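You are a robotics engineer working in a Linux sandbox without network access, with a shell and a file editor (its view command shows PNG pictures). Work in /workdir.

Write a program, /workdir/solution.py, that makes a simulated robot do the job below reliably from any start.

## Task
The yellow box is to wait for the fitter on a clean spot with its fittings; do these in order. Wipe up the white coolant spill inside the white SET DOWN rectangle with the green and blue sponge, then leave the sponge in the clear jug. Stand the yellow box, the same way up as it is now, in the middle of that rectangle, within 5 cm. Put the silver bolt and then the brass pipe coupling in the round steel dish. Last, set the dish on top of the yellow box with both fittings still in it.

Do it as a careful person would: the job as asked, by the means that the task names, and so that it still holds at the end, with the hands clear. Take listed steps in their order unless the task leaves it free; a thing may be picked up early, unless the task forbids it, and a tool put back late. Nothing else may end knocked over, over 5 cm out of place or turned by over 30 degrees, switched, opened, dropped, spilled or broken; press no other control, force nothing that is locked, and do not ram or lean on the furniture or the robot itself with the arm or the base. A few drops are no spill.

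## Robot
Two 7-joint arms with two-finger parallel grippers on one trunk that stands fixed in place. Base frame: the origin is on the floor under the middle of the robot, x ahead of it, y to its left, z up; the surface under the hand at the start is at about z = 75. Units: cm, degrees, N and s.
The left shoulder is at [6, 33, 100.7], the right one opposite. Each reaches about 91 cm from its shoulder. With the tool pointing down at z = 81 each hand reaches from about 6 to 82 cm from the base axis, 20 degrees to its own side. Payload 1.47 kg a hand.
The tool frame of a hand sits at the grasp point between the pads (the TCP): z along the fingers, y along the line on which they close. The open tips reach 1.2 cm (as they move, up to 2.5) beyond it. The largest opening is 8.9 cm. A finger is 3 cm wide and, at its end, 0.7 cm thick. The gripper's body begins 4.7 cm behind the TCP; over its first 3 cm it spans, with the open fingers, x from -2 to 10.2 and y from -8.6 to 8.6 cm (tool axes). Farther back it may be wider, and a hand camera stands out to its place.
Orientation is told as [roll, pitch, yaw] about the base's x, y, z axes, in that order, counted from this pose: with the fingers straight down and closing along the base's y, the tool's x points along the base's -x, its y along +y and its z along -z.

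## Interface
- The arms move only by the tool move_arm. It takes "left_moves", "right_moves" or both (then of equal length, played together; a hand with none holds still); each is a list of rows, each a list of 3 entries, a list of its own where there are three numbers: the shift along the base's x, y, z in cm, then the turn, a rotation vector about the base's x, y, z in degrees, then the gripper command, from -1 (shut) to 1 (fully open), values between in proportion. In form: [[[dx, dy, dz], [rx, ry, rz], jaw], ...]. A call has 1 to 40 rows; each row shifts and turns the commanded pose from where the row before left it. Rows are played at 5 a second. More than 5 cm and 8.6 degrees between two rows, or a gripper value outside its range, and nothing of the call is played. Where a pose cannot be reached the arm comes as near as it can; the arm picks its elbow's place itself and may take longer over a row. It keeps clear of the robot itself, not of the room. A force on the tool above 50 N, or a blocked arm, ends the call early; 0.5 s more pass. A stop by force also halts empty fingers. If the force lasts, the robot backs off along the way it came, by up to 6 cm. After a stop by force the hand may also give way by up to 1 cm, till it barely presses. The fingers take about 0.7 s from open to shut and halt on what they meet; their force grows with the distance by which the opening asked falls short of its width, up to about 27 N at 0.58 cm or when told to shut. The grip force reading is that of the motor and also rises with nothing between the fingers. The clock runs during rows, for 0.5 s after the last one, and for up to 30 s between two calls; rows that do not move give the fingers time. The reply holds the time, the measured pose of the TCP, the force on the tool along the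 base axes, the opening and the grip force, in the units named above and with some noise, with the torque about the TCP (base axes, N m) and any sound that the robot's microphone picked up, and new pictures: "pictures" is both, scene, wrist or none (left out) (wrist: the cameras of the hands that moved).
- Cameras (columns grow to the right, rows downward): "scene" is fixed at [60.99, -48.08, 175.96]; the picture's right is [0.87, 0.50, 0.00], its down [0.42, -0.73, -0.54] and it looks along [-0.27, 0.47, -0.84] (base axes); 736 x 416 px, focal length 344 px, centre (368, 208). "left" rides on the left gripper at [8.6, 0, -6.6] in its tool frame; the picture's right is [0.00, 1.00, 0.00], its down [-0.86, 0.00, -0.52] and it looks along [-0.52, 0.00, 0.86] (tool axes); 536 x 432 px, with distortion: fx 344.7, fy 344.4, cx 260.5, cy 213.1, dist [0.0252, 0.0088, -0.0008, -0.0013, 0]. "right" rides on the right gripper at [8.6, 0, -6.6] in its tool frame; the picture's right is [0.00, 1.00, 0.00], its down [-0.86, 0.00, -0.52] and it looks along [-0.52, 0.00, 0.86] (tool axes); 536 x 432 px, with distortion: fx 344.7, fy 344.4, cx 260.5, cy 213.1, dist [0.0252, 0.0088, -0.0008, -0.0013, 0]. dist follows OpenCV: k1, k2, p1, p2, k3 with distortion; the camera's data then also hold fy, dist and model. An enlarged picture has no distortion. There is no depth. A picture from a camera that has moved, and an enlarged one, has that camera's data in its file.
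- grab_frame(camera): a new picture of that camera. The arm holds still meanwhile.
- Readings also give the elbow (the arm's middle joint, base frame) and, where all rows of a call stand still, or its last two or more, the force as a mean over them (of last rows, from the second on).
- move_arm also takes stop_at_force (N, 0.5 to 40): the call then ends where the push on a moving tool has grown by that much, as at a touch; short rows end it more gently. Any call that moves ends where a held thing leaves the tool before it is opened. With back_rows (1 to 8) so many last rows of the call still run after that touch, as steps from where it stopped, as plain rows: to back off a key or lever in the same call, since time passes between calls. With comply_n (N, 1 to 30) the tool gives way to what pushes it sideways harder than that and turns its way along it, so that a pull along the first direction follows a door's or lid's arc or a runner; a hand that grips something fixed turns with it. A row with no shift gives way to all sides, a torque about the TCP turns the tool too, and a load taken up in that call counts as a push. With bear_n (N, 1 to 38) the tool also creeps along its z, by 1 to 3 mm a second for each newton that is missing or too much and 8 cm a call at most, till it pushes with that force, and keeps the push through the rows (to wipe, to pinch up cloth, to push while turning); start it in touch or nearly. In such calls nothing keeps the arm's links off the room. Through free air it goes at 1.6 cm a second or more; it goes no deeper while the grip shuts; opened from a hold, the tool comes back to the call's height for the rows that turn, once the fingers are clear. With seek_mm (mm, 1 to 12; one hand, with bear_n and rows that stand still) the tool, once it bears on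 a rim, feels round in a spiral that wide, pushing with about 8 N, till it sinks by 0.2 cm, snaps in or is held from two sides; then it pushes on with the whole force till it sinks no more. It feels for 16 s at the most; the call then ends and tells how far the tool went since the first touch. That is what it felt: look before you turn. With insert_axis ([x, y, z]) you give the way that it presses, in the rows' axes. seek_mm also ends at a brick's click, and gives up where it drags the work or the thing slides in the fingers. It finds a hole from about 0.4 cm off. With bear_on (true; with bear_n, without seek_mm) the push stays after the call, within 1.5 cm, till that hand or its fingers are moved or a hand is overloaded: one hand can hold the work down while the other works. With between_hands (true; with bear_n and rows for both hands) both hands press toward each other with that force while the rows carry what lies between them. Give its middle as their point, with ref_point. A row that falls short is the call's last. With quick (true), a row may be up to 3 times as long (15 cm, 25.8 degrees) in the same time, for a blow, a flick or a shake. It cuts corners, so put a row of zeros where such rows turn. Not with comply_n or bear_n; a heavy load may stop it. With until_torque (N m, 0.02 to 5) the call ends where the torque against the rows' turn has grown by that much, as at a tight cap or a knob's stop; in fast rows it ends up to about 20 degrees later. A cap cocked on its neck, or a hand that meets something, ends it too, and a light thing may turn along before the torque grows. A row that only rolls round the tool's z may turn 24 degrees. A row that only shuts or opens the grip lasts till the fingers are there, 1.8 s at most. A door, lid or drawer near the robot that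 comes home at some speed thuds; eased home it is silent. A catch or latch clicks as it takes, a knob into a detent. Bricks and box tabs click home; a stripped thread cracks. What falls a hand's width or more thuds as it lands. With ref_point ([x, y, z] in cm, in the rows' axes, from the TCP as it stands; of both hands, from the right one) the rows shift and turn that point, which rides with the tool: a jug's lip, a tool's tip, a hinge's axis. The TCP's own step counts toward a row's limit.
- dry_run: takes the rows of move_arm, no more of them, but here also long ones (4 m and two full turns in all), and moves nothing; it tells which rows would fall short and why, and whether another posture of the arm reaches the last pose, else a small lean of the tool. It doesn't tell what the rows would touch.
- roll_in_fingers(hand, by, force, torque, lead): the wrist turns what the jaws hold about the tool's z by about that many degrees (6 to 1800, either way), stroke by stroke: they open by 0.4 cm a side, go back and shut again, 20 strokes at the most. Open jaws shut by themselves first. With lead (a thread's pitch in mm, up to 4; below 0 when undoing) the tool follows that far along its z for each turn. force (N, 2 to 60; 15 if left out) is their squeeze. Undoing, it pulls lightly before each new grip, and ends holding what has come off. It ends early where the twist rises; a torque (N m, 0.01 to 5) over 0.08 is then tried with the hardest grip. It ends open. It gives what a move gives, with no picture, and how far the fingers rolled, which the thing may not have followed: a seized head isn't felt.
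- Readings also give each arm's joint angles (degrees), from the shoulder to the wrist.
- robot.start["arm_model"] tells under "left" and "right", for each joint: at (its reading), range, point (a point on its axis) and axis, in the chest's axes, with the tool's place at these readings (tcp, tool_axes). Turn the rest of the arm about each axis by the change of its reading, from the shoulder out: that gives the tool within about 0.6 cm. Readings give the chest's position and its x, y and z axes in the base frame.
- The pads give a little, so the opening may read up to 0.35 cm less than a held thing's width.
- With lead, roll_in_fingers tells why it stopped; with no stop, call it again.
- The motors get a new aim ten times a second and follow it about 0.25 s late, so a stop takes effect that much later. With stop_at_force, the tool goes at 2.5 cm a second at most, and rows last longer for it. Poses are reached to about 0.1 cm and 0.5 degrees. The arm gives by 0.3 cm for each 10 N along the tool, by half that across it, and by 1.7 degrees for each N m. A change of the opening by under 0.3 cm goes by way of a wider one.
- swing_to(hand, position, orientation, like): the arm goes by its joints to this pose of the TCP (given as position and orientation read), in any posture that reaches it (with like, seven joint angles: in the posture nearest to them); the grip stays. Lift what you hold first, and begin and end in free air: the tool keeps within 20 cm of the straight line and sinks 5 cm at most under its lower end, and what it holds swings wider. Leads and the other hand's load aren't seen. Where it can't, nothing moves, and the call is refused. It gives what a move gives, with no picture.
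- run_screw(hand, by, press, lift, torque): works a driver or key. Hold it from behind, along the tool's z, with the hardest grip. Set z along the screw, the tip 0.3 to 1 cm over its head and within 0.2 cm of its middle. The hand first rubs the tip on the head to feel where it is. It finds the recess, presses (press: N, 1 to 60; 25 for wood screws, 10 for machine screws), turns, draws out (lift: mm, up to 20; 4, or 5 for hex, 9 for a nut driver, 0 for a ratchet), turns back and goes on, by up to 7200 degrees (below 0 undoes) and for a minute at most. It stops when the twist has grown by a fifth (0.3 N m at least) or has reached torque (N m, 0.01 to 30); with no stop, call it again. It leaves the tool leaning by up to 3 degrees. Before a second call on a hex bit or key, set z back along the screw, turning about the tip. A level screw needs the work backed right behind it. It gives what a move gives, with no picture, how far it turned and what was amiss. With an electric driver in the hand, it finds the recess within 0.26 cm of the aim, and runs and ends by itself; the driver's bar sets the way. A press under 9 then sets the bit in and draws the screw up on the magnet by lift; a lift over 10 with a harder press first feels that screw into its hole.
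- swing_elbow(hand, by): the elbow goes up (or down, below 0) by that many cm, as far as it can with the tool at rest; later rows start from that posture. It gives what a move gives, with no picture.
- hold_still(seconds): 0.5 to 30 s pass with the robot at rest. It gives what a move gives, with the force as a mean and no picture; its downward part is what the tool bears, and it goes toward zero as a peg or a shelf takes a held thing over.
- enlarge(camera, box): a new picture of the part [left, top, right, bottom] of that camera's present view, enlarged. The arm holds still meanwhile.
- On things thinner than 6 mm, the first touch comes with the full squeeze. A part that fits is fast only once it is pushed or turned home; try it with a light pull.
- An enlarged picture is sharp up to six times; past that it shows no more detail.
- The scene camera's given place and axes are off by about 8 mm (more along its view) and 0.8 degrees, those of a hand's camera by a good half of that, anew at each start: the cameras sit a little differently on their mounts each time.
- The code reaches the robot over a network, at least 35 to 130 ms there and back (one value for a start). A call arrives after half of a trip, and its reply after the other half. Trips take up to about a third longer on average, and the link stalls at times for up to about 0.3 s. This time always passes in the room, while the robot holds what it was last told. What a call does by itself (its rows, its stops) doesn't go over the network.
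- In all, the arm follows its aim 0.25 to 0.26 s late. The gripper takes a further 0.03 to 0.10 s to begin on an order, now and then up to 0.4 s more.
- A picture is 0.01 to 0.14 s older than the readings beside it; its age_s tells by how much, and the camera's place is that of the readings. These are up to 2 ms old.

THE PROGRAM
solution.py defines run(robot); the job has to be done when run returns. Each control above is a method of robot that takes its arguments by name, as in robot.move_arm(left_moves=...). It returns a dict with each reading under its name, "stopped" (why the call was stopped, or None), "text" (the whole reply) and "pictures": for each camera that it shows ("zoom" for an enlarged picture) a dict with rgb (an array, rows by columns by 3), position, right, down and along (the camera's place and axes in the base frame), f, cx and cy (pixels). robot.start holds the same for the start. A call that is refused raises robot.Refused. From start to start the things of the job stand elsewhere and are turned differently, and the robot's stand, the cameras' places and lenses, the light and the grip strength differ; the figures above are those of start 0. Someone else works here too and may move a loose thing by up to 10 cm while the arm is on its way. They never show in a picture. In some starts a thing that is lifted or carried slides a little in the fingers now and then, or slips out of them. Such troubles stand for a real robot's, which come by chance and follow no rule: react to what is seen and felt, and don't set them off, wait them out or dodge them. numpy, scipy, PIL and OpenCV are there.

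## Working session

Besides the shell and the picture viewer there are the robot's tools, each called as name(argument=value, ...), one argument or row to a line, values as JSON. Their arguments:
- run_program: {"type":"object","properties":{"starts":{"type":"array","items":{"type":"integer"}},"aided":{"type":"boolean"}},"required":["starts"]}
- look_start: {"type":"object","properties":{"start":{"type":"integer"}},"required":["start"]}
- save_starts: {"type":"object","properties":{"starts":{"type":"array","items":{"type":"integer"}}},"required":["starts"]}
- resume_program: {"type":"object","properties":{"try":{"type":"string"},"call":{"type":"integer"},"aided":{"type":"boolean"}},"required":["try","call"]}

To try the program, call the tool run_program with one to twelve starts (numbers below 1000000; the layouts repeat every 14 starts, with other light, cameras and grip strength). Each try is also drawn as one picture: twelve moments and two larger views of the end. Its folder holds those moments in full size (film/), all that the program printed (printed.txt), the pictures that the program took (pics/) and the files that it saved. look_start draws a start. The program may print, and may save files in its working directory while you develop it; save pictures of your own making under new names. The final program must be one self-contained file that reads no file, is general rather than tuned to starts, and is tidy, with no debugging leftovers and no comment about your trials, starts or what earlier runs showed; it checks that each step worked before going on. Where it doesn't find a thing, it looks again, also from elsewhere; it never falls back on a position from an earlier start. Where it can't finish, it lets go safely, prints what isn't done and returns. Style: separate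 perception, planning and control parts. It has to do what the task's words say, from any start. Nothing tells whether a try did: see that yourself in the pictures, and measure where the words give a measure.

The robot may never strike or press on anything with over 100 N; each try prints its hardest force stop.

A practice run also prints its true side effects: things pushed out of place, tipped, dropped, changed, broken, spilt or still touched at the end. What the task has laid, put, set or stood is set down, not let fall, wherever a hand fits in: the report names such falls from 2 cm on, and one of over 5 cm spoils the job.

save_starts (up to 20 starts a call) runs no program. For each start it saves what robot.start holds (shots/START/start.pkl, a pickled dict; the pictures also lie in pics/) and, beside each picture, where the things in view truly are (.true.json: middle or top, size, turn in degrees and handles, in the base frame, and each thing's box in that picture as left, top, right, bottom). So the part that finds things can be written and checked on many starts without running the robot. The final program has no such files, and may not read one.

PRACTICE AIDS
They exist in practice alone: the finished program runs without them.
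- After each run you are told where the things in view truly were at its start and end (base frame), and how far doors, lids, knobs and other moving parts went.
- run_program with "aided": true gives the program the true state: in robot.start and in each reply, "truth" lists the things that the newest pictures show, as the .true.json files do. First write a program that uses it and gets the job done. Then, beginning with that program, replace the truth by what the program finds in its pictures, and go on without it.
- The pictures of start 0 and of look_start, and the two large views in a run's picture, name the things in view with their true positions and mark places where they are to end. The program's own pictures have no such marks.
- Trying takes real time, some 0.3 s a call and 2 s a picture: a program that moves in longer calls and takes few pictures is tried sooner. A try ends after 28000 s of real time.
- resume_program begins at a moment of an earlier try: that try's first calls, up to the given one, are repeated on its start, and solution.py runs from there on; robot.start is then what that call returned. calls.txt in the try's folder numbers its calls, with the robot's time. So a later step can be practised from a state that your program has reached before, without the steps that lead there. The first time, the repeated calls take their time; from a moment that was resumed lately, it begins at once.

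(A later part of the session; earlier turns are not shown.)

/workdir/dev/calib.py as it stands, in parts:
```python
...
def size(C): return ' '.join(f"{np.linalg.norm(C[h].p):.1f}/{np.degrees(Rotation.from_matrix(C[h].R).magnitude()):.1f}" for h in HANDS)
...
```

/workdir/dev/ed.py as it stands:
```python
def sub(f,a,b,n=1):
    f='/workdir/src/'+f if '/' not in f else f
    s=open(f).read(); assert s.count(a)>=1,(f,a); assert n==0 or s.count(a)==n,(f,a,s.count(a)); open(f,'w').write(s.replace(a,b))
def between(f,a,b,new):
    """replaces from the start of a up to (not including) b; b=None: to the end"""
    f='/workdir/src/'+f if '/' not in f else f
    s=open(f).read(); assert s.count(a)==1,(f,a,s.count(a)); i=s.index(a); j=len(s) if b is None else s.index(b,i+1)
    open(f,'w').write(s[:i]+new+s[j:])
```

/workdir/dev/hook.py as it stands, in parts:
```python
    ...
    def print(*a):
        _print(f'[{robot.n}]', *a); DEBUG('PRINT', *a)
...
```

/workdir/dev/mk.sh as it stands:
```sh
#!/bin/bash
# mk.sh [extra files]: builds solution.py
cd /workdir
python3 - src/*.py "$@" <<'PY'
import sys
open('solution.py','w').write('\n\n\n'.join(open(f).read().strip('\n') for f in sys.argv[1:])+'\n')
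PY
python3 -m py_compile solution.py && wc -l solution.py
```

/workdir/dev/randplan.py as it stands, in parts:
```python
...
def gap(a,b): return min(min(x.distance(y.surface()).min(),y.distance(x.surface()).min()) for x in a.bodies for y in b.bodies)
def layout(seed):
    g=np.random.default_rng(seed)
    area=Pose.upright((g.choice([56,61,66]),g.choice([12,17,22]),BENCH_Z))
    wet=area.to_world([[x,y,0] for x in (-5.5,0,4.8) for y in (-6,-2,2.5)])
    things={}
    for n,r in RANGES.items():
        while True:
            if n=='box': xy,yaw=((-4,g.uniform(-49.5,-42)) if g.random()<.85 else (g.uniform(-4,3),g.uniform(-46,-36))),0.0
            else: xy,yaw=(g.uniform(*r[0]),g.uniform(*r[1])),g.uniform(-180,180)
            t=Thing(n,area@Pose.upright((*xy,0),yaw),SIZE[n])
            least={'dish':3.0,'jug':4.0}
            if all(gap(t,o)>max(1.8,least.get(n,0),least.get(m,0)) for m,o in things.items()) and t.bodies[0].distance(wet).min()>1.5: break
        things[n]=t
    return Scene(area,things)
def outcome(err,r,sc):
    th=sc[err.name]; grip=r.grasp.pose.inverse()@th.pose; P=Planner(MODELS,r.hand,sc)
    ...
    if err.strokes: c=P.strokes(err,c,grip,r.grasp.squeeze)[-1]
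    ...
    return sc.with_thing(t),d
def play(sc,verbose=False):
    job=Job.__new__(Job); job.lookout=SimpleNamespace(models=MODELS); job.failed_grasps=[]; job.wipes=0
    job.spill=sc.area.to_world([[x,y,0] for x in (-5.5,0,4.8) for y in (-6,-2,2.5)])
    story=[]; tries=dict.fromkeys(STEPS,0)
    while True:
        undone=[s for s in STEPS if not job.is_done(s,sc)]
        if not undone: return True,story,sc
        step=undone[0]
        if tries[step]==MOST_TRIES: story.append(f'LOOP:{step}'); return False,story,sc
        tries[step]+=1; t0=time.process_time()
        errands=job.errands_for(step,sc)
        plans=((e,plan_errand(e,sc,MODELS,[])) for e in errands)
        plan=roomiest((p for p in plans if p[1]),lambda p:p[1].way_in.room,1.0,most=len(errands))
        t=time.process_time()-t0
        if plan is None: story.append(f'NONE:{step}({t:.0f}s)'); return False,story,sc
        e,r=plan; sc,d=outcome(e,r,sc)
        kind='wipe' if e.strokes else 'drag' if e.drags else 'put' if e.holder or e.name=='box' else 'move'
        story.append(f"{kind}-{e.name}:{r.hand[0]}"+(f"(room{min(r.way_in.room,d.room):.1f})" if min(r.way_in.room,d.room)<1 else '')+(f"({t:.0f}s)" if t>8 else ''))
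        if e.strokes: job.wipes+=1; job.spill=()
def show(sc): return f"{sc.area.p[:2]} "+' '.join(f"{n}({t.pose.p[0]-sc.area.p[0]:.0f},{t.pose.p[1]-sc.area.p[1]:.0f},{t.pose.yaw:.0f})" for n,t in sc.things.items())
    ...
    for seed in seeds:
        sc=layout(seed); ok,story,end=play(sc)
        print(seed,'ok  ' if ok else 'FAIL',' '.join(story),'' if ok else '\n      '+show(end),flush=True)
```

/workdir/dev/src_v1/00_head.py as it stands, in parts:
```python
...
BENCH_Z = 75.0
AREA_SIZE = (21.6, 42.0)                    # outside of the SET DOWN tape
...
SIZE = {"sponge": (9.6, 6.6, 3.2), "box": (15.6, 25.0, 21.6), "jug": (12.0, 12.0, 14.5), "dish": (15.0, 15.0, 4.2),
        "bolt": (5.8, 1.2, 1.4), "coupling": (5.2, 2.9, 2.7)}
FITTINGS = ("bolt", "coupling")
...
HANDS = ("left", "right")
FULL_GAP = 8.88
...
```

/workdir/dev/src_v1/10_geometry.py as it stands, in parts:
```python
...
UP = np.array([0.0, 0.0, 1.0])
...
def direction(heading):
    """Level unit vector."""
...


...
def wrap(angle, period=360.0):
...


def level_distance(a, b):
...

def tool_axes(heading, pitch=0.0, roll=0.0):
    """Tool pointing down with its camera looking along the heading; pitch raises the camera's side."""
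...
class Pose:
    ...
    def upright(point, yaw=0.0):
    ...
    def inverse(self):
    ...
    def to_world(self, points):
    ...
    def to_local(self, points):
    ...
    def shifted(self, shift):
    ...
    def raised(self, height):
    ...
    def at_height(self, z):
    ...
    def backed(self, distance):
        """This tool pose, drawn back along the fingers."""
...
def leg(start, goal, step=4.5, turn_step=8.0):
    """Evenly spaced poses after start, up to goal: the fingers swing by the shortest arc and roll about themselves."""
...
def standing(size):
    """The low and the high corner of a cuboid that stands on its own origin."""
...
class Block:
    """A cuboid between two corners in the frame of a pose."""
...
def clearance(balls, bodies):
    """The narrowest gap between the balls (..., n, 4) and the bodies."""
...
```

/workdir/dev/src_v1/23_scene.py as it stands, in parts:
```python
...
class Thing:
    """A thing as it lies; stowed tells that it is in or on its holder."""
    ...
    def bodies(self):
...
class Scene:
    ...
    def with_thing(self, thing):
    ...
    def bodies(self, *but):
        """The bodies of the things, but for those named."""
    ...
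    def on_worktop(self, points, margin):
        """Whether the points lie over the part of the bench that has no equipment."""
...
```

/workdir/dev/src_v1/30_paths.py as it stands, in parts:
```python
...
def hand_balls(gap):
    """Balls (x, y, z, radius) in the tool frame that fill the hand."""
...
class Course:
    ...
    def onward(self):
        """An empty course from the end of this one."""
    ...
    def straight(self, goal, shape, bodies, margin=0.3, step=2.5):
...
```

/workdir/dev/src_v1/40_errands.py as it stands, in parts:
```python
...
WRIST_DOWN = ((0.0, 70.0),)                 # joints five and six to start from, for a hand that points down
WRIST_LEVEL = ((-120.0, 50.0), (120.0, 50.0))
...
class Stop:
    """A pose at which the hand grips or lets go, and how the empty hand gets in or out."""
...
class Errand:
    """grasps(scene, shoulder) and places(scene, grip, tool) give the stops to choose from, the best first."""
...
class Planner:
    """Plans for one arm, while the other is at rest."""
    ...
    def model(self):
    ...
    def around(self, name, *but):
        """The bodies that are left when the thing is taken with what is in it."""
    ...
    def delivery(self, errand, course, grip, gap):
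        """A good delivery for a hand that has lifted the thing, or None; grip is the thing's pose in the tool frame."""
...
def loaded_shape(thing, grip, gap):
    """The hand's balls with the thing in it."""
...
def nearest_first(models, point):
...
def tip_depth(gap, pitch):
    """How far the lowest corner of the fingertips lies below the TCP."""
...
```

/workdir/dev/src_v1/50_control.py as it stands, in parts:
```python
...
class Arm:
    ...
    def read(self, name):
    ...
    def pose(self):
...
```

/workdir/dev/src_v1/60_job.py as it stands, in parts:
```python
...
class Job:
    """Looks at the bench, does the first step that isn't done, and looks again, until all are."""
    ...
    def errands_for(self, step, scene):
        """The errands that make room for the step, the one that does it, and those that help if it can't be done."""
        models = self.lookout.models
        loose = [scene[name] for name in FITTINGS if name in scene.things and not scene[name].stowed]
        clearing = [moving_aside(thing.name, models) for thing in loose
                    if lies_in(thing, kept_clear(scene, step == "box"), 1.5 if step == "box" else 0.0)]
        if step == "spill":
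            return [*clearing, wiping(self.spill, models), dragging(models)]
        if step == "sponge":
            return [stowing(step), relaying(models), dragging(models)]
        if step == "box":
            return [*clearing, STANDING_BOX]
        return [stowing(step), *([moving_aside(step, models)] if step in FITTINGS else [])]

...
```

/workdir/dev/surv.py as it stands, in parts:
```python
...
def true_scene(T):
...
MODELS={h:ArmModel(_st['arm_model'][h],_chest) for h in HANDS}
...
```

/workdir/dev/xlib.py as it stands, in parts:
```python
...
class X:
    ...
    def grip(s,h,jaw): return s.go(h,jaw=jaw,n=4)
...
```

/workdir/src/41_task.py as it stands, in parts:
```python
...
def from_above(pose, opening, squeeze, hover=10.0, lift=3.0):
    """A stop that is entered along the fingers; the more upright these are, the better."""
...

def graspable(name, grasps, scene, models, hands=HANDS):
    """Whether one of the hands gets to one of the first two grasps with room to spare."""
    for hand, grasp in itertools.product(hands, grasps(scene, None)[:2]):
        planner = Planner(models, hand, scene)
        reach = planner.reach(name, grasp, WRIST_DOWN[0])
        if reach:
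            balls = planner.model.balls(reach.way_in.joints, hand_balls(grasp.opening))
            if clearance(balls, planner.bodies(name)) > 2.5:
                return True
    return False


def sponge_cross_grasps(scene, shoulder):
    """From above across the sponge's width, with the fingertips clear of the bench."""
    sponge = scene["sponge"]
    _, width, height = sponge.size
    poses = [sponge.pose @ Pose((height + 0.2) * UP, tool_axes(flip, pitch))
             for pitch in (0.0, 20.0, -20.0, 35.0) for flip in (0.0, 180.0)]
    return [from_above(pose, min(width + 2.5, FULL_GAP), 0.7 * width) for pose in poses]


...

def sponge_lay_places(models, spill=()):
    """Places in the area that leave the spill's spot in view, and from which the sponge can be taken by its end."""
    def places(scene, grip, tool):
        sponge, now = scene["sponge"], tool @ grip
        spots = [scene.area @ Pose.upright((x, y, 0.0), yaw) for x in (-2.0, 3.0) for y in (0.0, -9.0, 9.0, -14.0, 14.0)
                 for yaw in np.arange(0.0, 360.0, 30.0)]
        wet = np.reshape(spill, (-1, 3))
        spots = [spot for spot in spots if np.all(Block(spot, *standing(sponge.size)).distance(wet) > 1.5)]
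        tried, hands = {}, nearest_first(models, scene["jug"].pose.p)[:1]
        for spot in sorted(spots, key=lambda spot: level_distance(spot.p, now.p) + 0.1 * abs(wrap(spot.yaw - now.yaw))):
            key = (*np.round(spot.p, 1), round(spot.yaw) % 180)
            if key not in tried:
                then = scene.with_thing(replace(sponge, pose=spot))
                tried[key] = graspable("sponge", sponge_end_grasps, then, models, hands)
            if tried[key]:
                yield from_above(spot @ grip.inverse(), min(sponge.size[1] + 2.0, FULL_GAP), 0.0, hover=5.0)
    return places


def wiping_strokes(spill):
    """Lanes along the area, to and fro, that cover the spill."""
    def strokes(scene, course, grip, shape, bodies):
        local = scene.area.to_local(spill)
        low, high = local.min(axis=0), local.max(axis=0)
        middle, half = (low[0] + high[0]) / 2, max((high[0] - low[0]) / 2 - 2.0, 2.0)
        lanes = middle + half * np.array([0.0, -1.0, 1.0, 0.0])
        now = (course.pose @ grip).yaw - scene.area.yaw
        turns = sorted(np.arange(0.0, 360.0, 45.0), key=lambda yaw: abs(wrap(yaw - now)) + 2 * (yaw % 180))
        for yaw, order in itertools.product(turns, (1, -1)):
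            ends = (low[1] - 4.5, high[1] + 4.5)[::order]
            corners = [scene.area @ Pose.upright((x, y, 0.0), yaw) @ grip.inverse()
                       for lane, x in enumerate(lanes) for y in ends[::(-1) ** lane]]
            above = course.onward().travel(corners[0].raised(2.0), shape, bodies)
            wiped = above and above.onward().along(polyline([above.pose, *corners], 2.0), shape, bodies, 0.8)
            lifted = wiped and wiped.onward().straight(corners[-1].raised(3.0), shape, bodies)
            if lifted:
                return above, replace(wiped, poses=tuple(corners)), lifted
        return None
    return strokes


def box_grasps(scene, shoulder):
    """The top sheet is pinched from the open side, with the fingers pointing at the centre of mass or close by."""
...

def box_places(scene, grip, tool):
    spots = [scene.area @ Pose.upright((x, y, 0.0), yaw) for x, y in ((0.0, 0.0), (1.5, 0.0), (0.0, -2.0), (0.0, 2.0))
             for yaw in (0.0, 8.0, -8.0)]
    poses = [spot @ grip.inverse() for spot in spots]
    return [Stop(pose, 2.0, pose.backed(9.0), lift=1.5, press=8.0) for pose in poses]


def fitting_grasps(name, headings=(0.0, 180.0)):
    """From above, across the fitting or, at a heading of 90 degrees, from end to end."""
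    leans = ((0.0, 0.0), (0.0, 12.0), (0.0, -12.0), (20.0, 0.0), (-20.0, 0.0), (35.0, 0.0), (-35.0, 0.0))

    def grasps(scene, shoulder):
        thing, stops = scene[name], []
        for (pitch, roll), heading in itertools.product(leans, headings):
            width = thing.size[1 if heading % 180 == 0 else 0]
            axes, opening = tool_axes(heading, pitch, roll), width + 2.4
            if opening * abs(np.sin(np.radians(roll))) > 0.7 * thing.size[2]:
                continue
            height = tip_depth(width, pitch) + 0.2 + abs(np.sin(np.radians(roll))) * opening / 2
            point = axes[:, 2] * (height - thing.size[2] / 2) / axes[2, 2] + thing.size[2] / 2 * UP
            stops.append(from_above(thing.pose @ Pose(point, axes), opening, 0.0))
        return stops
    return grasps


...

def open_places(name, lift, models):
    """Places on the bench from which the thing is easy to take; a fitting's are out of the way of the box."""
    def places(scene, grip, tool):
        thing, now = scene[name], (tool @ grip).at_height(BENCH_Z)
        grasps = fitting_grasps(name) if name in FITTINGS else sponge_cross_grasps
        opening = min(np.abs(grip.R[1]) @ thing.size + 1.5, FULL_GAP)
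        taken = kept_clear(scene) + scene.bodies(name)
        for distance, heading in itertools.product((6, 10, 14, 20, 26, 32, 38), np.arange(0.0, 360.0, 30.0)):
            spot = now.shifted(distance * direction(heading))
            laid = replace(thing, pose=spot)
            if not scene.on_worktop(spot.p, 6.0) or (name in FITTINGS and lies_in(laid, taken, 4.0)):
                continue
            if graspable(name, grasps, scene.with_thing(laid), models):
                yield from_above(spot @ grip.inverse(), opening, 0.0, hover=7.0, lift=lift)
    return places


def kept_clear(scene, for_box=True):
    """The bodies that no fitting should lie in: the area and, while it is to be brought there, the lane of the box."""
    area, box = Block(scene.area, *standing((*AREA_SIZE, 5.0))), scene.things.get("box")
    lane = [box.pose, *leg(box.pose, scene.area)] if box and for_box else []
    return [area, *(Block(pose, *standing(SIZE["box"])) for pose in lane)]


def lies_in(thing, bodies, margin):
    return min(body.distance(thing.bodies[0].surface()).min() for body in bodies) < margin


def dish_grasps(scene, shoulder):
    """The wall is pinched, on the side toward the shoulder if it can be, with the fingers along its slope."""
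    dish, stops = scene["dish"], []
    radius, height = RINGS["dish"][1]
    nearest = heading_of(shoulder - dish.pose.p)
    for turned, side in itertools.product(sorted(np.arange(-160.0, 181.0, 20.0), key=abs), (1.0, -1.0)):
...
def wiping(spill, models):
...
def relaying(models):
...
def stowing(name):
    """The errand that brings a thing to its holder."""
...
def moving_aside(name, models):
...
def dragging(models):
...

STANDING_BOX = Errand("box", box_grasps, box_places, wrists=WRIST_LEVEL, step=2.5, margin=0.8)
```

```bash
cd /workdir && python3 - <<'E'
exec(open('/workdir/dev/ed.py').read())
between('41_task.py','def sponge_lay_places(','def wiping_strokes(','''def sponge_lay_places(models, spill=()):
    """Places that leave the spill's spot in view, and from which the sponge can be taken by its end."""
    wet, tried = np.reshape(spill, (-1, 3)), {}

    def suits(scene, spot, hands):
        laid, key = replace(scene["sponge"], pose=spot), (*np.round(spot.p, 1), round(spot.yaw) % 180, *hands)
        if key not in tried:
            tried[key] = (np.all(laid.bodies[0].distance(wet) > 1.5) and not lies_in(laid, scene.bodies("sponge"), 1.5)
                          and graspable("sponge", sponge_end_grasps, scene.with_thing(laid), models, hands))
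        return tried[key]

    def places(scene, grip, tool):
        now, hands = tool @ grip, nearest_first(models, scene["jug"].pose.p)
        opening = min(scene["sponge"].size[1] + 2.0, FULL_GAP)
        in_area, beside = ((-2.0, 3.0), (0.0, -9.0, 9.0, -14.0, 14.0)), ((-2.0, -11.0, -20.0), (-26.0, -18.0, 18.0))
        for grid, takers in ((in_area, hands[:1]), (in_area, hands[1:]), (beside, hands)):
            spots = [scene.area @ Pose.upright((x, y, 0.0), yaw)
                     for x, y, yaw in itertools.product(*grid, np.arange(0.0, 360.0, 30.0))]
            spots.sort(key=lambda spot: level_distance(spot.p, now.p) + 0.1 * abs(wrap(spot.yaw - now.yaw)))
            for spot in spots:
                if suits(scene, spot, takers):
                    yield from_above(spot @ grip.inverse(), opening, 0.0, hover=5.0)
    return places


''')
between('41_task.py','def box_places(','def fitting_grasps(','''def box_stops(spots, grip):
    poses = [spot @ Pose.upright((0.0, 0.0, 0.0), yaw) @ grip.inverse() for spot in spots for yaw in (0.0, 8.0, -8.0)]
    return [Stop(pose, 2.0, pose.backed(9.0), lift=1.5, press=8.0) for pose in poses]


def box_places(scene, grip, tool):
    offsets = ((0.0, 0.0), (1.5, 0.0), (0.0, -2.0), (0.0, 2.0))
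    return box_stops([scene.area @ Pose.upright((x, y, 0.0)) for x, y in offsets], grip)


def box_halts(scene, grip, tool):
    """Places on the way to the area, the farthest first, at which the box can be taken anew."""
    way = scene.area.p - scene["box"].pose.p
    return box_stops([scene.area.shifted(-left * way) for left in (0.4, 0.55, 0.7, 0.85)], grip)


''')
between('41_task.py','def open_places(','def kept_clear(','''def open_places(name, lift, models):
    """Places on the bench from which the thing is easy to take.

    A fitting's are out of the way of the box and, if it can be, in reach of the hand that is nearer to the dish.
    """
    def places(scene, grip, tool):
        thing, now = scene[name], (tool @ grip).at_height(BENCH_Z)
        grasps = fitting_grasps(name) if name in FITTINGS else sponge_cross_grasps
        opening = min(np.abs(grip.R[1]) @ thing.size + 1.5, FULL_GAP)
        taken = kept_clear(scene) + scene.bodies(name)
        later, takers = scene, [HANDS]
        if name in FITTINGS:
            later = with_box_set(scene)
            takers = [[hand] for hand in nearest_first(models, scene.things.get("dish", thing).pose.p)]
        for hands, distance, heading in itertools.product(takers, (6, 10, 14, 20, 26, 32, 38), range(0, 360, 30)):
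            laid = replace(thing, pose=now.shifted(distance * direction(heading)))
            if not scene.on_worktop(laid.pose.p, 6.0) or (name in FITTINGS and lies_in(laid, taken, 4.0)):
                continue
            if graspable(name, grasps, later.with_thing(laid), models, hands):
                yield from_above(laid.pose @ grip.inverse(), opening, 0.0, hover=7.0, lift=lift)
    return places


def with_box_set(scene):
    return scene.with_thing(Thing("box", scene.area, SIZE["box"]))


def hemmed_in(name, scene, models):
    """Whether the fitting will be hard to take once the box stands in the area."""
    return not graspable(name, fitting_grasps(name), with_box_set(scene), models, count=6, room=1.0)


''')
between('41_task.py','def graspable(','def sponge_cross_grasps(','''def graspable(name, grasps, scene, models, hands=HANDS, count=2, room=2.5):
    """Whether one of the hands gets to one of the first few grasps with that much room to spare."""
    for hand, grasp in itertools.product(hands, grasps(scene, None)[:count]):
        planner = Planner(models, hand, scene)
        reach = planner.reach(name, grasp, WRIST_DOWN[0])
        if reach:
            balls = planner.model.balls(reach.way_in.joints, hand_balls(grasp.opening))
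            if clearance(balls, planner.bodies(name)) > room:
                return True
    return False


''')
sub('41_task.py','''STANDING_BOX = Errand("box", box_grasps, box_places, wrists=WRIST_LEVEL, step=2.5, margin=0.8)''','''STANDING_BOX = Errand("box", box_grasps, box_places, wrists=WRIST_LEVEL, step=2.5, margin=0.8)
FETCHING_BOX = replace(STANDING_BOX, places=box_halts)''')
sub('60_job.py','''        loose = [scene[name] for name in FITTINGS if name in scene.things and not scene[name].stowed]
        clearing = [moving_aside(thing.name, models) for thing in loose
                    if lies_in(thing, kept_clear(scene, step == "box"), 1.5 if step == "box" else 0.0)]
        if step == "spill":
            return [*clearing, wiping(self.spill, models), dragging(models)]
        if step == "sponge":
            return [stowing(step), relaying(models), dragging(models)]
        if step == "box":
            return [*clearing, STANDING_BOX]
''','''        loose = [name for name in FITTINGS if name in scene.things and not scene[name].stowed]
        if step == "spill":
            clearing = [moving_aside(name, models) for name in loose if lies_in(scene[name], kept_clear(scene)[:1], 0.0)]
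            return [*clearing, wiping(self.spill, models), dragging(models)]
        if step == "sponge":
            return [stowing(step), relaying(models), dragging(models)]
        if step == "box":
            clearing = [moving_aside(name, models) for name in loose
                        if lies_in(scene[name], kept_clear(scene), 1.5) or hemmed_in(name, scene, models)]
            return [*clearing, STANDING_BOX, FETCHING_BOX]
''')
between('41_task.py','def kept_clear(','def lies_in(','''def area_body(scene):
    return Block(scene.area, *standing((*AREA_SIZE, 5.0)))


def kept_clear(scene):
    """The bodies that no fitting should lie in: the area and the lane by which the box comes there."""
    box = scene.things.get("box")
    lane = [box.pose, *leg(box.pose, scene.area)] if box else []
    return [area_body(scene), *(Block(pose, *standing(SIZE["box"])) for pose in lane)]


''')
sub('60_job.py','''            clearing = [moving_aside(name, models) for name in loose if lies_in(scene[name], kept_clear(scene)[:1], 0.0)]
''','''            clearing = [moving_aside(name, models) for name in loose if lies_in(scene[name], [area_body(scene)], 0.0)]
''')
E
awk 'length>120{print FILENAME": "FNR}' src/*.py
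(timeout 560 python3 dev/randplan.py 8 30 54 60 86 92 > v/rp0.txt 2>&1 &) ; timeout 560 python3 dev/randplan.py 53 97 113 127 135 > v/rp1.txt 2>&1; sleep 20; cat v/rp0.txt v/rp1.txt | cut -c1-260
```

```text
8 FAIL drag-sponge:r drag-sponge:r drag-sponge:r drag-sponge:l drag-sponge:l drag-sponge:l drag-sponge:l drag-sponge:l drag-sponge:l LOOP:spill 
      [66. 12.] box(-2,-38,0) jug(-19,6,-22) dish(-27,-59,-8) sponge(-3,-3,-174) bolt(-28,-25,-38) coupling(-26,-18,4)
30 ok   wipe-sponge:l put-sponge:l move-bolt:r put-box:r put-box:r put-bolt:r put-coupling:r put-dish:r 
54 ok   wipe-sponge:l put-sponge:r put-box:r put-box:r put-bolt:r put-coupling:r put-dish:r 
60 ok   drag-sponge:r wipe-sponge:l put-sponge:l put-box:r(room0.9) put-box:l(room1.0) put-bolt:r put-coupling:l put-dish:r(room0.8) 
86 ok   move-coupling:r wipe-sponge:l put-sponge:l move-bolt:l put-box:r put-bolt:r put-coupling:r put-dish:r 
92 ok   move-coupling:l wipe-sponge:l put-sponge:l(room0.8) put-box:r put-bolt:r put-coupling:r put-dish:r 
53 ok   wipe-sponge:l put-sponge:r(room0.9) move-coupling:r put-box:r put-bolt:l put-coupling:r put-dish:r 
97 ok   wipe-sponge:l put-sponge:l move-coupling:r put-box:l(room0.7) put-bolt:r put-coupling:r put-dish:r 
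113 ok   wipe-sponge:l put-sponge:r move-bolt:l put-box:r put-box:r put-bolt:r put-coupling:r put-dish:r 
127 FAIL drag-sponge:l drag-sponge:l(8s) drag-sponge:l(9s) drag-sponge:l drag-sponge:l drag-sponge:l drag-sponge:l drag-sponge:l drag-sponge:l LOOP:spill 
      [61. 12.] box(-4,-47,0) jug(-18,3,31) dish(-30,-34,-115) sponge(-0,4,109) bolt(-25,-16,-28) coupling(-14,-18,170)
135 ok   wipe-sponge:l put-sponge:r put-box:r(room0.8) put-bolt:r put-coupling:r put-dish:r(room0.9) 
```

```bash
cd /workdir && cat > dev/realplan.py <<'E'
__name__='x'
exec(open('/workdir/dev/randplan.py').read())
for k in range(14):
    ok,story,end=play(true_scene(LAY[k])); print(k,ok,' '.join(story),flush=True)
E
(timeout 570 python3 dev/randplan.py 200:400 > v/rp0.txt 2>&1 &) ; python3 dev/realplan.py; timeout 480 python3 dev/randplan.py 400:600 > v/rp1.txt 2>&1; cat v/rp0.txt v/rp1.txt | grep -c " ok "; grep -h -A1 FAIL v/rp0.txt v/rp1.txt | grep -v "^--" | cut -c1-220; grep -h -i -A5 traceback v/rp?.txt
```

```text
0 True move-coupling:r wipe-sponge:l put-sponge:l put-box:r put-bolt:l put-coupling:r put-dish:r
1 True wipe-sponge:l put-sponge:r move-coupling:r put-box:r put-bolt:r put-coupling:r put-dish:r
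2 True wipe-sponge:l put-sponge:l put-box:r put-bolt:r put-coupling:r put-dish:r
3 True wipe-sponge:l put-sponge:r put-box:r put-bolt:r put-coupling:r put-dish:r
4 True wipe-sponge:l put-sponge:l put-box:r put-bolt:r put-coupling:r put-dish:r
5 True drag-sponge:r wipe-sponge:l put-sponge:l put-box:r put-bolt:r put-coupling:r put-dish:r(room1.0)
6 True wipe-sponge:l put-sponge:l move-coupling:l put-box:r put-bolt:r put-coupling:r put-dish:r
7 True move-bolt:r wipe-sponge:r put-sponge:r put-box:r put-bolt:r put-coupling:r put-dish:r
8 True wipe-sponge:l put-sponge:l move-bolt:r put-box:r put-bolt:r put-coupling:r put-dish:r
9 True wipe-sponge:l put-sponge:l(room0.8) move-coupling:r put-box:r put-bolt:r put-coupling:r put-dish:r
10 True move-bolt:r drag-sponge:r wipe-sponge:l put-sponge:l put-box:l put-bolt:r put-coupling:l put-dish:r
11 True wipe-sponge:l put-sponge:l put-box:r put-bolt:r put-coupling:r put-dish:r
12 True drag-sponge:r wipe-sponge:l put-sponge:l put-box:r put-bolt:r put-coupling:r put-dish:r
13 True wipe-sponge:l put-sponge:l put-box:r put-bolt:r put-coupling:r put-dish:r
159
202 FAIL move-bolt:l drag-sponge:r drag-sponge:l(8s) drag-sponge:l drag-sponge:l(8s) drag-sponge:l(9s) drag-sponge:l(9s) drag-sponge:l(10s) drag-sponge:l(9s) LOOP:spill 
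      [56. 17.] box(-4,-43,0) jug(-21,3,-22) dish(-25,-36,-104) sponge(-1,-7,100) bolt(-20,-20,-137) coupling(-14,-9,-2)
219 FAIL drag-sponge:r drag-sponge:l drag-sponge:l drag-sponge:l drag-sponge:l drag-sponge:l drag-sponge:l drag-sponge:l drag-sponge:l LOOP:spill 
      [56. 22.] box(-4,-43,0) jug(-17,-0,114) dish(-30,-57,79) sponge(-3,14,-162) bolt(-33,-22,153) coupling(-19,-17,-129)
462 FAIL drag-sponge:l drag-sponge:l drag-sponge:l drag-sponge:l drag-sponge:l drag-sponge:l drag-sponge:l drag-sponge:l drag-sponge:l LOOP:spill 
      [61. 22.] box(-4,-47,0) jug(-17,-3,-14) dish(-24,-35,130) sponge(2,13,170) bolt(-20,-22,-18) coupling(-12,-28,103)
466 FAIL drag-sponge:r(9s) drag-sponge:r(9s) drag-sponge:r(8s) drag-sponge:l drag-sponge:l drag-sponge:l drag-sponge:l drag-sponge:l drag-sponge:l LOOP:spill 
      [61. 12.] box(-4,-45,0) jug(-19,2,-5) dish(-26,-61,-128) sponge(-3,-6,-14) bolt(-25,-11,-1) coupling(-28,-20,-20)
```

```bash
cd /workdir && cat > dev/e8.py <<'E'
__name__='x'
exec(open('/workdir/dev/randplan.py').read())
for seed in map(int,sys.argv[1:]):
    ok,story,sc=play(layout(seed)); print(seed,show(sc))
    spill=sc.area.to_world([[x,y,0] for x in (-5.5,0,4.8) for y in (-6,-2,2.5)]); e=wiping(spill,MODELS)
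    for hand in HANDS:
        P=Planner(MODELS,hand,sc); o=''
        for g in e.grasps(sc,None):
            r=P.reach('sponge',g,WRIST_DOWN[0])
            if not r: o+='.'; continue
            th=sc['sponge']; grip=g.pose.inverse()@th.pose
            c=r.way_in.straight(g.pose.raised(g.lift),loaded_shape(th,grip,g.squeeze),P.around('sponge'))
            s=c and P.strokes(e,c,grip,g.squeeze)
            o+='r' if not s else 's' if not P.delivery(e,s[-1].onward(),grip,g.squeeze) else 'W'
            if s and o[-1]=='s': o+=f"({len(list(e.places(sc,grip,s[-1].pose)))})"
        print('  ',hand,o,flush=True)
E
(python3 dev/e8.py 8 127 202 > v/a.txt 2>&1 &); python3 dev/e8.py 219 462 466; sleep 30; cat v/a.txt
```

```text
219 [56. 22.] box(-4,-43,0) jug(-17,-0,114) dish(-30,-57,79) sponge(-3,14,-162) bolt(-33,-22,153) coupling(-19,-17,-129)
   left s(0)s(0)s(0).rr..
   right ........
462 [61. 22.] box(-4,-47,0) jug(-17,-3,-14) dish(-24,-35,130) sponge(2,13,170) bolt(-20,-22,-18) coupling(-12,-28,103)
   left .rr..rr.
   right ........
466 [61. 12.] box(-4,-45,0) jug(-19,2,-5) dish(-26,-61,-128) sponge(-3,-6,-14) bolt(-25,-11,-1) coupling(-28,-20,-20)
   left rr.r.r..
   right rr.r....
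8 [66. 12.] box(-2,-38,0) jug(-19,6,-22) dish(-27,-59,-8) sponge(-3,-3,-174) bolt(-28,-25,-38) coupling(-26,-18,4)
   left rr......
   right rr......
127 [61. 12.] box(-4,-47,0) jug(-18,3,31) dish(-30,-34,-115) sponge(-0,4,109) bolt(-25,-16,-28) coupling(-14,-18,170)
   left rrs(0)rrr..
   right ...rr..s(0)
```

```bash
cd /workdir && python3 - <<'E'
exec(open('/workdir/dev/ed.py').read())
sub('dev/randplan.py',"and t.bodies[0].distance(wet).min()>1.5: break","and t.bodies[0].distance(wet).min()>1.5 and (n!='jug' or np.hypot(*xy)>23.5): break")
sub('dev/randplan.py',"def play(sc,verbose=False):","""def shove(sc,name,g):
    t=sc[name]
    for _ in range(50):
        n=replace(t,pose=t.pose.shifted(g.uniform(5,10)*direction(g.uniform(0,360))))
        if sc.on_worktop(n.pose.p,2.5) and all(gap(n,o)>1.5 for m,o in sc.things.items() if m!=name): return sc.with_thing(n)
    return sc
def play(sc,g=None):""")
sub('dev/randplan.py',"        e,r=plan; sc,d=outcome(e,r,sc)","""        e,r=plan
        if g and e.name in FITTINGS and g.random()<0.3:
            sc=shove(sc,e.name,g); story.append('SHOVED'); continue
        sc,d=outcome(e,r,sc)""")
sub('dev/randplan.py',"ok,story,end=play(sc)","ok,story,end=play(sc,np.random.default_rng(seed+1) if os.environ.get('SHOVE') else None)")
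E
(SHOVE=1 timeout 1700 python3 dev/randplan.py 1000:1400 > v/rp0.txt 2>&1 &) ; SHOVE=1 timeout 1700 python3 dev/randplan.py 2000:2400 > v/rp1.txt 2>&1; cat v/rp0.txt v/rp1.txt | grep -c " ok "; grep -h -A1 FAIL v/rp0.txt v/rp1.txt | grep -v "^--" | cut -c1-220; grep -h -i -A5 traceback v/rp?.txt
```

```text
Still running in the background as job /tmp/bash_jobs.1000/667b4908b265 (pid 7956).
```

```bash
cat /tmp/bash_jobs.1000/667b4908b265/stdout | cut -c1-200; cat /tmp/bash_jobs.1000/667b4908b265/stderr | tail -3; cd /workdir; cat v/rp0.txt v/rp1.txt | grep -o -E "room-?[0-9.]+" | sort | uniq -c; cat v/rp0.txt v/rp1.txt | grep " ok " | awk '{print NF-2}' | sort -n | uniq -c | tr '\n' ';'
```

```text
668
1229 FAIL SHOVED wipe-sponge:l put-sponge:l SHOVED SHOVED put-box:r put-bolt:r NONE:coupling(0s) 
      [61. 12.] box(0,0,0) jug(-25,-1,-89) dish(-23,-47,-69) sponge(-25,-1,-89) bolt(-23,-44,-7) coupling(-20,-11,94)
1286 FAIL wipe-sponge:l(8s) put-sponge:l put-box:r(9s) put-bolt:l SHOVED NONE:coupling(0s) 
      [61. 12.] box(0,0,0) jug(-29,-6,40) dish(-23,-36,115) sponge(-29,-6,40) bolt(-24,-33,25) coupling(-17,-7,166)
1293 FAIL SHOVED move-coupling:l wipe-sponge:l put-sponge:l put-box:r SHOVED NONE:bolt(0s) 
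      [61. 22.] box(0,0,-8) jug(-27,-7,-95) dish(-26,-36,50) sponge(-27,-7,-95) bolt(-28,-20,-115) coupling(-23,13,11)
1305 FAIL SHOVED SHOVED move-coupling:l wipe-sponge:l put-sponge:l put-box:r put-bolt:r move-coupling:l move-coupling:l move-coupling:l SHOVED SHOVED move-coupling:l move-coupling:l move-coupling:l SH
      [61. 22.] box(0,0,8) jug(-26,1,-99) dish(-23,-58,-113) sponge(-26,1,-99) bolt(-26,-58,84) coupling(-19,25,-66)
2099 FAIL wipe-sponge:l put-sponge:l put-box:r SHOVED put-bolt:r SHOVED NONE:coupling(0s) 
      [61. 17.] box(0,0,-8) jug(-28,5,-103) dish(-30,-56,91) sponge(-28,5,-103) bolt(-31,-59,153) coupling(-16,2,-90)
2162 FAIL move-bolt:l wipe-sponge:l put-sponge:l SHOVED put-box:r SHOVED put-bolt:r NONE:coupling(0s) 
      [66. 17.] box(0,0,-0) jug(-28,-3,3) dish(-27,-38,18) sponge(-28,-3,3) bolt(-29,-35,31) coupling(-17,-10,-158)
2274 FAIL move-bolt:l wipe-sponge:l put-sponge:l put-box:r SHOVED SHOVED NONE:bolt(0s) 
      [66. 22.] box(0,0,0) jug(-28,7,-166) dish(-26,-37,-53) sponge(-28,7,-166) bolt(-18,6,102) coupling(-27,-24,-157)
2313 FAIL wipe-sponge:l put-sponge:l put-box:r SHOVED NONE:bolt(0s) 
      [56. 17.] box(0,-2,8) jug(-25,0,-124) dish(-25,-57,-151) sponge(-25,0,-124) bolt(-30,-11,175) coupling(-27,-25,61)
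      1 room0.3
      2 room0.4
      3 room0.5
      5 room0.6
     25 room0.7
     79 room0.8
    112 room0.9
     48 room1.0
    165 6;    198 7;    138 8;     82 9;     46 10;     23 11;      9 12;      4 13;      3 14;
```

```bash
cd /workdir && cat > dev/e9.py <<'E'
__name__='x'
exec(open('/workdir/dev/randplan.py').read())
import pickle,os
if not os.path.exists('v/stuck.pkl'):
    out=[]
    for seed in (1229,1286,1293,2099,2162,2274,2313,1305):
        ok,story,sc=play(layout(seed),np.random.default_rng(seed+1))
        out.append((seed,story[-1].split(':')[1].split('(')[0],sc.area.p,{n:(t.pose.p,t.pose.yaw,t.size,t.stowed) for n,t in sc.things.items()}))
    pickle.dump(out,open('v/stuck.pkl','wb'))
for seed,name,a,th in pickle.load(open('v/stuck.pkl','rb')):
    sc=Scene(Pose.upright(a),{n:Thing(n,Pose.upright(p,y),s,st) for n,(p,y,s,st) in th.items()})
    t=sc[name]; print(seed,name,'gaps',{m:round(gap(t,o),1) for m,o in sc.things.items() if m in('box','jug','dish')},end=' ')
    res=[]
    for heading in range(0,360,30):
        best=None
        for pitch in (0,20,-20,35,-35,50):
          for roll in (0,12,-12,25,-25):
            c,s=np.abs(direction(heading)[:2]); width=min(t.size[1]*c+t.size[0]*s,t.size[1]/max(c,.01)+3*s/max(c,.01))
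            axes,opening=tool_axes(heading,pitch,roll),width+1.6
            height=tip_depth(width,pitch)+0.2+abs(np.sin(np.radians(roll)))*opening/2
            point=axes[:,2]*(height-t.size[2]/2)/axes[2,2]+t.size[2]/2*UP
            g=from_above(t.pose@Pose(point,axes),opening,0.0)
            if best is None and any(Planner(MODELS,h,sc).reach(name,g,WRIST_DOWN[0]) for h in HANDS): best=(heading,pitch,roll)
        if best: res.append(best)
    print(res,flush=True)
E
python3 dev/e9.py
```

```text
1229 coupling gaps {'box': np.float64(10.3), 'jug': np.float64(2.0), 'dish': np.float64(26.0)} [(0, -20, -12), (30, -20, 0), (60, -20, 0), (90, 0, 25), (150, 50, 25), (180, 35, 12), (210, 35, 0), (240, 0, -25), (270, 0, -25), (300, 0, -25)]
1286 coupling gaps {'box': np.float64(6.1), 'jug': np.float64(3.7), 'dish': np.float64(20.4)} [(0, -20, 25), (30, 20, 25), (60, 35, 25), (90, 35, 12), (120, 20, -12), (150, 35, -25), (210, 0, -25), (240, 0, -12), (270, -35, -12), (300, -20, 12), (330, -20, 25)]
1293 bolt gaps {'box': np.float64(17.5), 'jug': np.float64(1.6), 'dish': np.float64(6.7)} [(0, 0, 25), (30, 20, 25), (60, 20, -12), (90, 20, -25), (120, 35, -25), (150, -20, -25), (180, 0, -25), (210, 0, 25), (240, -20, 0), (270, -20, 25), (300, 35, 25), (330, 20, 25)]
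2099 coupling gaps {'box': np.float64(6.1), 'jug': np.float64(4.6), 'dish': np.float64(49.1)} [(0, 35, -12), (120, 0, 0), (180, -35, 12), (210, -20, 25), (330, 50, 12)]
2162 coupling gaps {'box': np.float64(5.9), 'jug': np.float64(4.1), 'dish': np.float64(20.1)} [(0, 20, 12), (30, 20, 12), (60, 35, 0), (90, 35, -12), (120, 35, -25), (150, 0, -25), (180, 0, -25), (210, -20, -12), (240, -20, 0), (270, -20, 12), (300, 0, 0), (330, 0, 25)]
2274 bolt gaps {'box': np.float64(9.2), 'jug': np.float64(3.2), 'dish': np.float64(33.8)} [(0, -35, 12), (30, -20, 12), (120, -35, -25), (150, 50, 12), (180, -35, 25), (330, 50, 0)]
2313 bolt gaps {'box': np.float64(19.8), 'jug': np.float64(1.9), 'dish': np.float64(37.5)} [(0, -20, 25), (30, 35, 25), (60, 20, 12), (90, 20, -25), (120, 20, -25), (150, 20, -12), (180, 35, -12), (210, -35, -25), (240, -20, -12), (270, -20, 12), (300, -20, 12), (330, -20, 12)]
1305 coupling gaps {'box': np.float64(14.0), 'jug': np.float64(15.8), 'dish': np.float64(72.9)} [(0, 0, 0), (30, 0, 0), (60, 0, 0), (90, 0, 12), (120, 0, 0), (150, 0, 0), (180, 0, 0), (210, 0, 0), (240, 0, 0), (270, 0, 0), (300, 0, 0), (330, 0, 0)]
```

```bash
cd /workdir && python3 - <<'E'
exec(open('/workdir/dev/ed.py').read())
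sub('41_task.py','''    leans = ((0.0, 0.0), (0.0, 12.0), (0.0, -12.0), (20.0, 0.0), (-20.0, 0.0), (35.0, 0.0), (-35.0, 0.0))
''','''    leans = [*itertools.product((0.0, 20.0, -20.0, 35.0, -35.0), (0.0, 12.0, -12.0)), (0.0, 20.0), (0.0, -20.0)]
''')
sub('41_task.py','''itertools.product(takers, (6, 10, 14, 20, 26, 32, 38), range(0, 360, 30)):''','''itertools.product(takers, (6, 10, *range(14, 57, 6)), range(0, 360, 30)):''')
E
(SHOVE=1 python3 dev/randplan.py 1229 1286 1293 1305 > v/rp0.txt 2>&1 &) ; SHOVE=1 python3 dev/randplan.py 2099 2162 2274 2313; python3 dev/realplan.py; cat v/rp0.txt | cut -c1-230; diff -r dev/src_v1 src | grep -c "^[<>]"
```

```text
2099 ok   wipe-sponge:l put-sponge:l put-box:r SHOVED put-bolt:r SHOVED put-coupling:r(room0.8) put-dish:r(room0.9) 
2162 ok   move-bolt:l wipe-sponge:l put-sponge:l SHOVED SHOVED move-coupling:l put-box:r put-bolt:r SHOVED put-coupling:l put-dish:r(room0.8) 
2274 ok   move-bolt:l wipe-sponge:l put-sponge:l put-box:r SHOVED SHOVED SHOVED put-bolt:l SHOVED put-coupling:r put-dish:r 
2313 FAIL wipe-sponge:l put-sponge:l put-box:r SHOVED NONE:bolt(0s) 
      [56. 17.] box(0,-2,8) jug(-25,0,-124) dish(-25,-57,-151) sponge(-25,0,-124) bolt(-30,-11,175) coupling(-27,-25,61)
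0 True move-coupling:r wipe-sponge:l put-sponge:l put-box:r put-bolt:l put-coupling:r put-dish:r
1 True wipe-sponge:l put-sponge:r move-coupling:r put-box:r put-bolt:r put-coupling:r put-dish:r
2 True wipe-sponge:l put-sponge:l put-box:r put-bolt:r put-coupling:r put-dish:r
3 True wipe-sponge:l put-sponge:r put-box:r put-bolt:r put-coupling:r put-dish:r
4 True wipe-sponge:l put-sponge:l put-box:r put-bolt:r put-coupling:r put-dish:r
5 True drag-sponge:r wipe-sponge:l put-sponge:l put-box:r put-bolt:r put-coupling:r put-dish:r(room1.0)
6 True wipe-sponge:l put-sponge:l move-coupling:l put-box:r put-bolt:r put-coupling:r put-dish:r
7 True move-bolt:r wipe-sponge:r put-sponge:r put-box:r put-bolt:r put-coupling:r put-dish:r
8 True wipe-sponge:l put-sponge:l move-bolt:r put-box:r put-bolt:r put-coupling:r put-dish:r
9 True wipe-sponge:l put-sponge:l(room0.8) move-coupling:r put-box:r put-bolt:r put-coupling:r put-dish:r
10 True move-bolt:r drag-sponge:r wipe-sponge:l put-sponge:l put-box:l put-bolt:r put-coupling:l put-dish:r
11 True wipe-sponge:l put-sponge:l put-box:r put-bolt:r put-coupling:r put-dish:r
12 True drag-sponge:r wipe-sponge:l put-sponge:l put-box:r put-bolt:r put-coupling:r put-dish:r
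13 True wipe-sponge:l put-sponge:l put-box:r put-bolt:r put-coupling:r put-dish:r
1229 ok   SHOVED wipe-sponge:l put-sponge:l SHOVED SHOVED put-box:r put-bolt:r put-coupling:r(room0.3) put-dish:r 
1286 FAIL move-bolt:r wipe-sponge:l put-sponge:l put-box:r SHOVED put-bolt:r SHOVED NONE:coupling(0s) 
      [61. 12.] box(0,0,0) jug(-29,-6,40) dish(-23,-36,115) sponge(-29,-6,40) bolt(-22,-39,25) coupling(-18,-5,166)
1293 FAIL SHOVED move-coupling:l wipe-sponge:l put-sponge:l put-box:r SHOVED NONE:bolt(0s) 
      [61. 22.] box(0,0,-8) jug(-27,-7,-95) dish(-26,-36,50) sponge(-27,-7,-95) bolt(-28,-20,-115) coupling(-23,13,11)
1305 ok   SHOVED SHOVED move-coupling:l wipe-sponge:l put-sponge:l put-box:r put-bolt:r put-coupling:l put-dish:r 
123
```

```bash
cd /workdir && cat > dev/force.py <<'E'
import random
_fitting_grasps = fitting_grasps
def _forced_fitting(name):
    base = _fitting_grasps(name)
    def grasps(scene, shoulder):
        stops = base(scene, shoulder)
        odd = [s for s in stops if abs(s.pose.R[2, 1]) > 0.3 or (abs(s.pose.R[2, 1]) > 0.1 and abs(s.pose.R[2, 0]) > 0.2)]
        random.shuffle(odd)
        return [replace(s, rank=-1.0) for s in odd] + stops
    return grasps
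_stowing = stowing
def stowing(name):
    e = _stowing(name)
    return replace(e, grasps=_forced_fitting(name)) if name in FITTINGS else e
_sign = random.choice((0, 2))
def _slanted(scene, shoulder):
    stops = box_grasps(scene, shoulder)
    return [replace(s, rank=-1.0) for s in stops[-2:][::1 - _sign]] + stops
_errands_for = Job.errands_for
def _forced(self, step, scene):
    errands = _errands_for(self, step, scene)
    if step == "box":
        errands = [replace(e, grasps=_slanted) if e.name == "box" else e for e in errands]
        if level_distance(scene["box"].pose.p, scene.area.p) > 36.0:
            errands = errands[:-2] + errands[-1:] + errands[-2:-1]
    return errands
Job.errands_for = _forced
_lay = sponge_lay_places
def sponge_lay_places(models, spill=()):
    base = _lay(models, spill)
    def places(scene, grip, tool):
        later = []
        for stop in base(scene, grip, tool):
            if abs(scene.area.to_local((stop.pose @ grip).p)[1]) > 17.0: yield stop
            else: later.append(stop)
        yield from later
    return places
E
dev/mk.sh dev/force.py dev/spy.py dev/hook.py
```

```text
2025 solution.py
```

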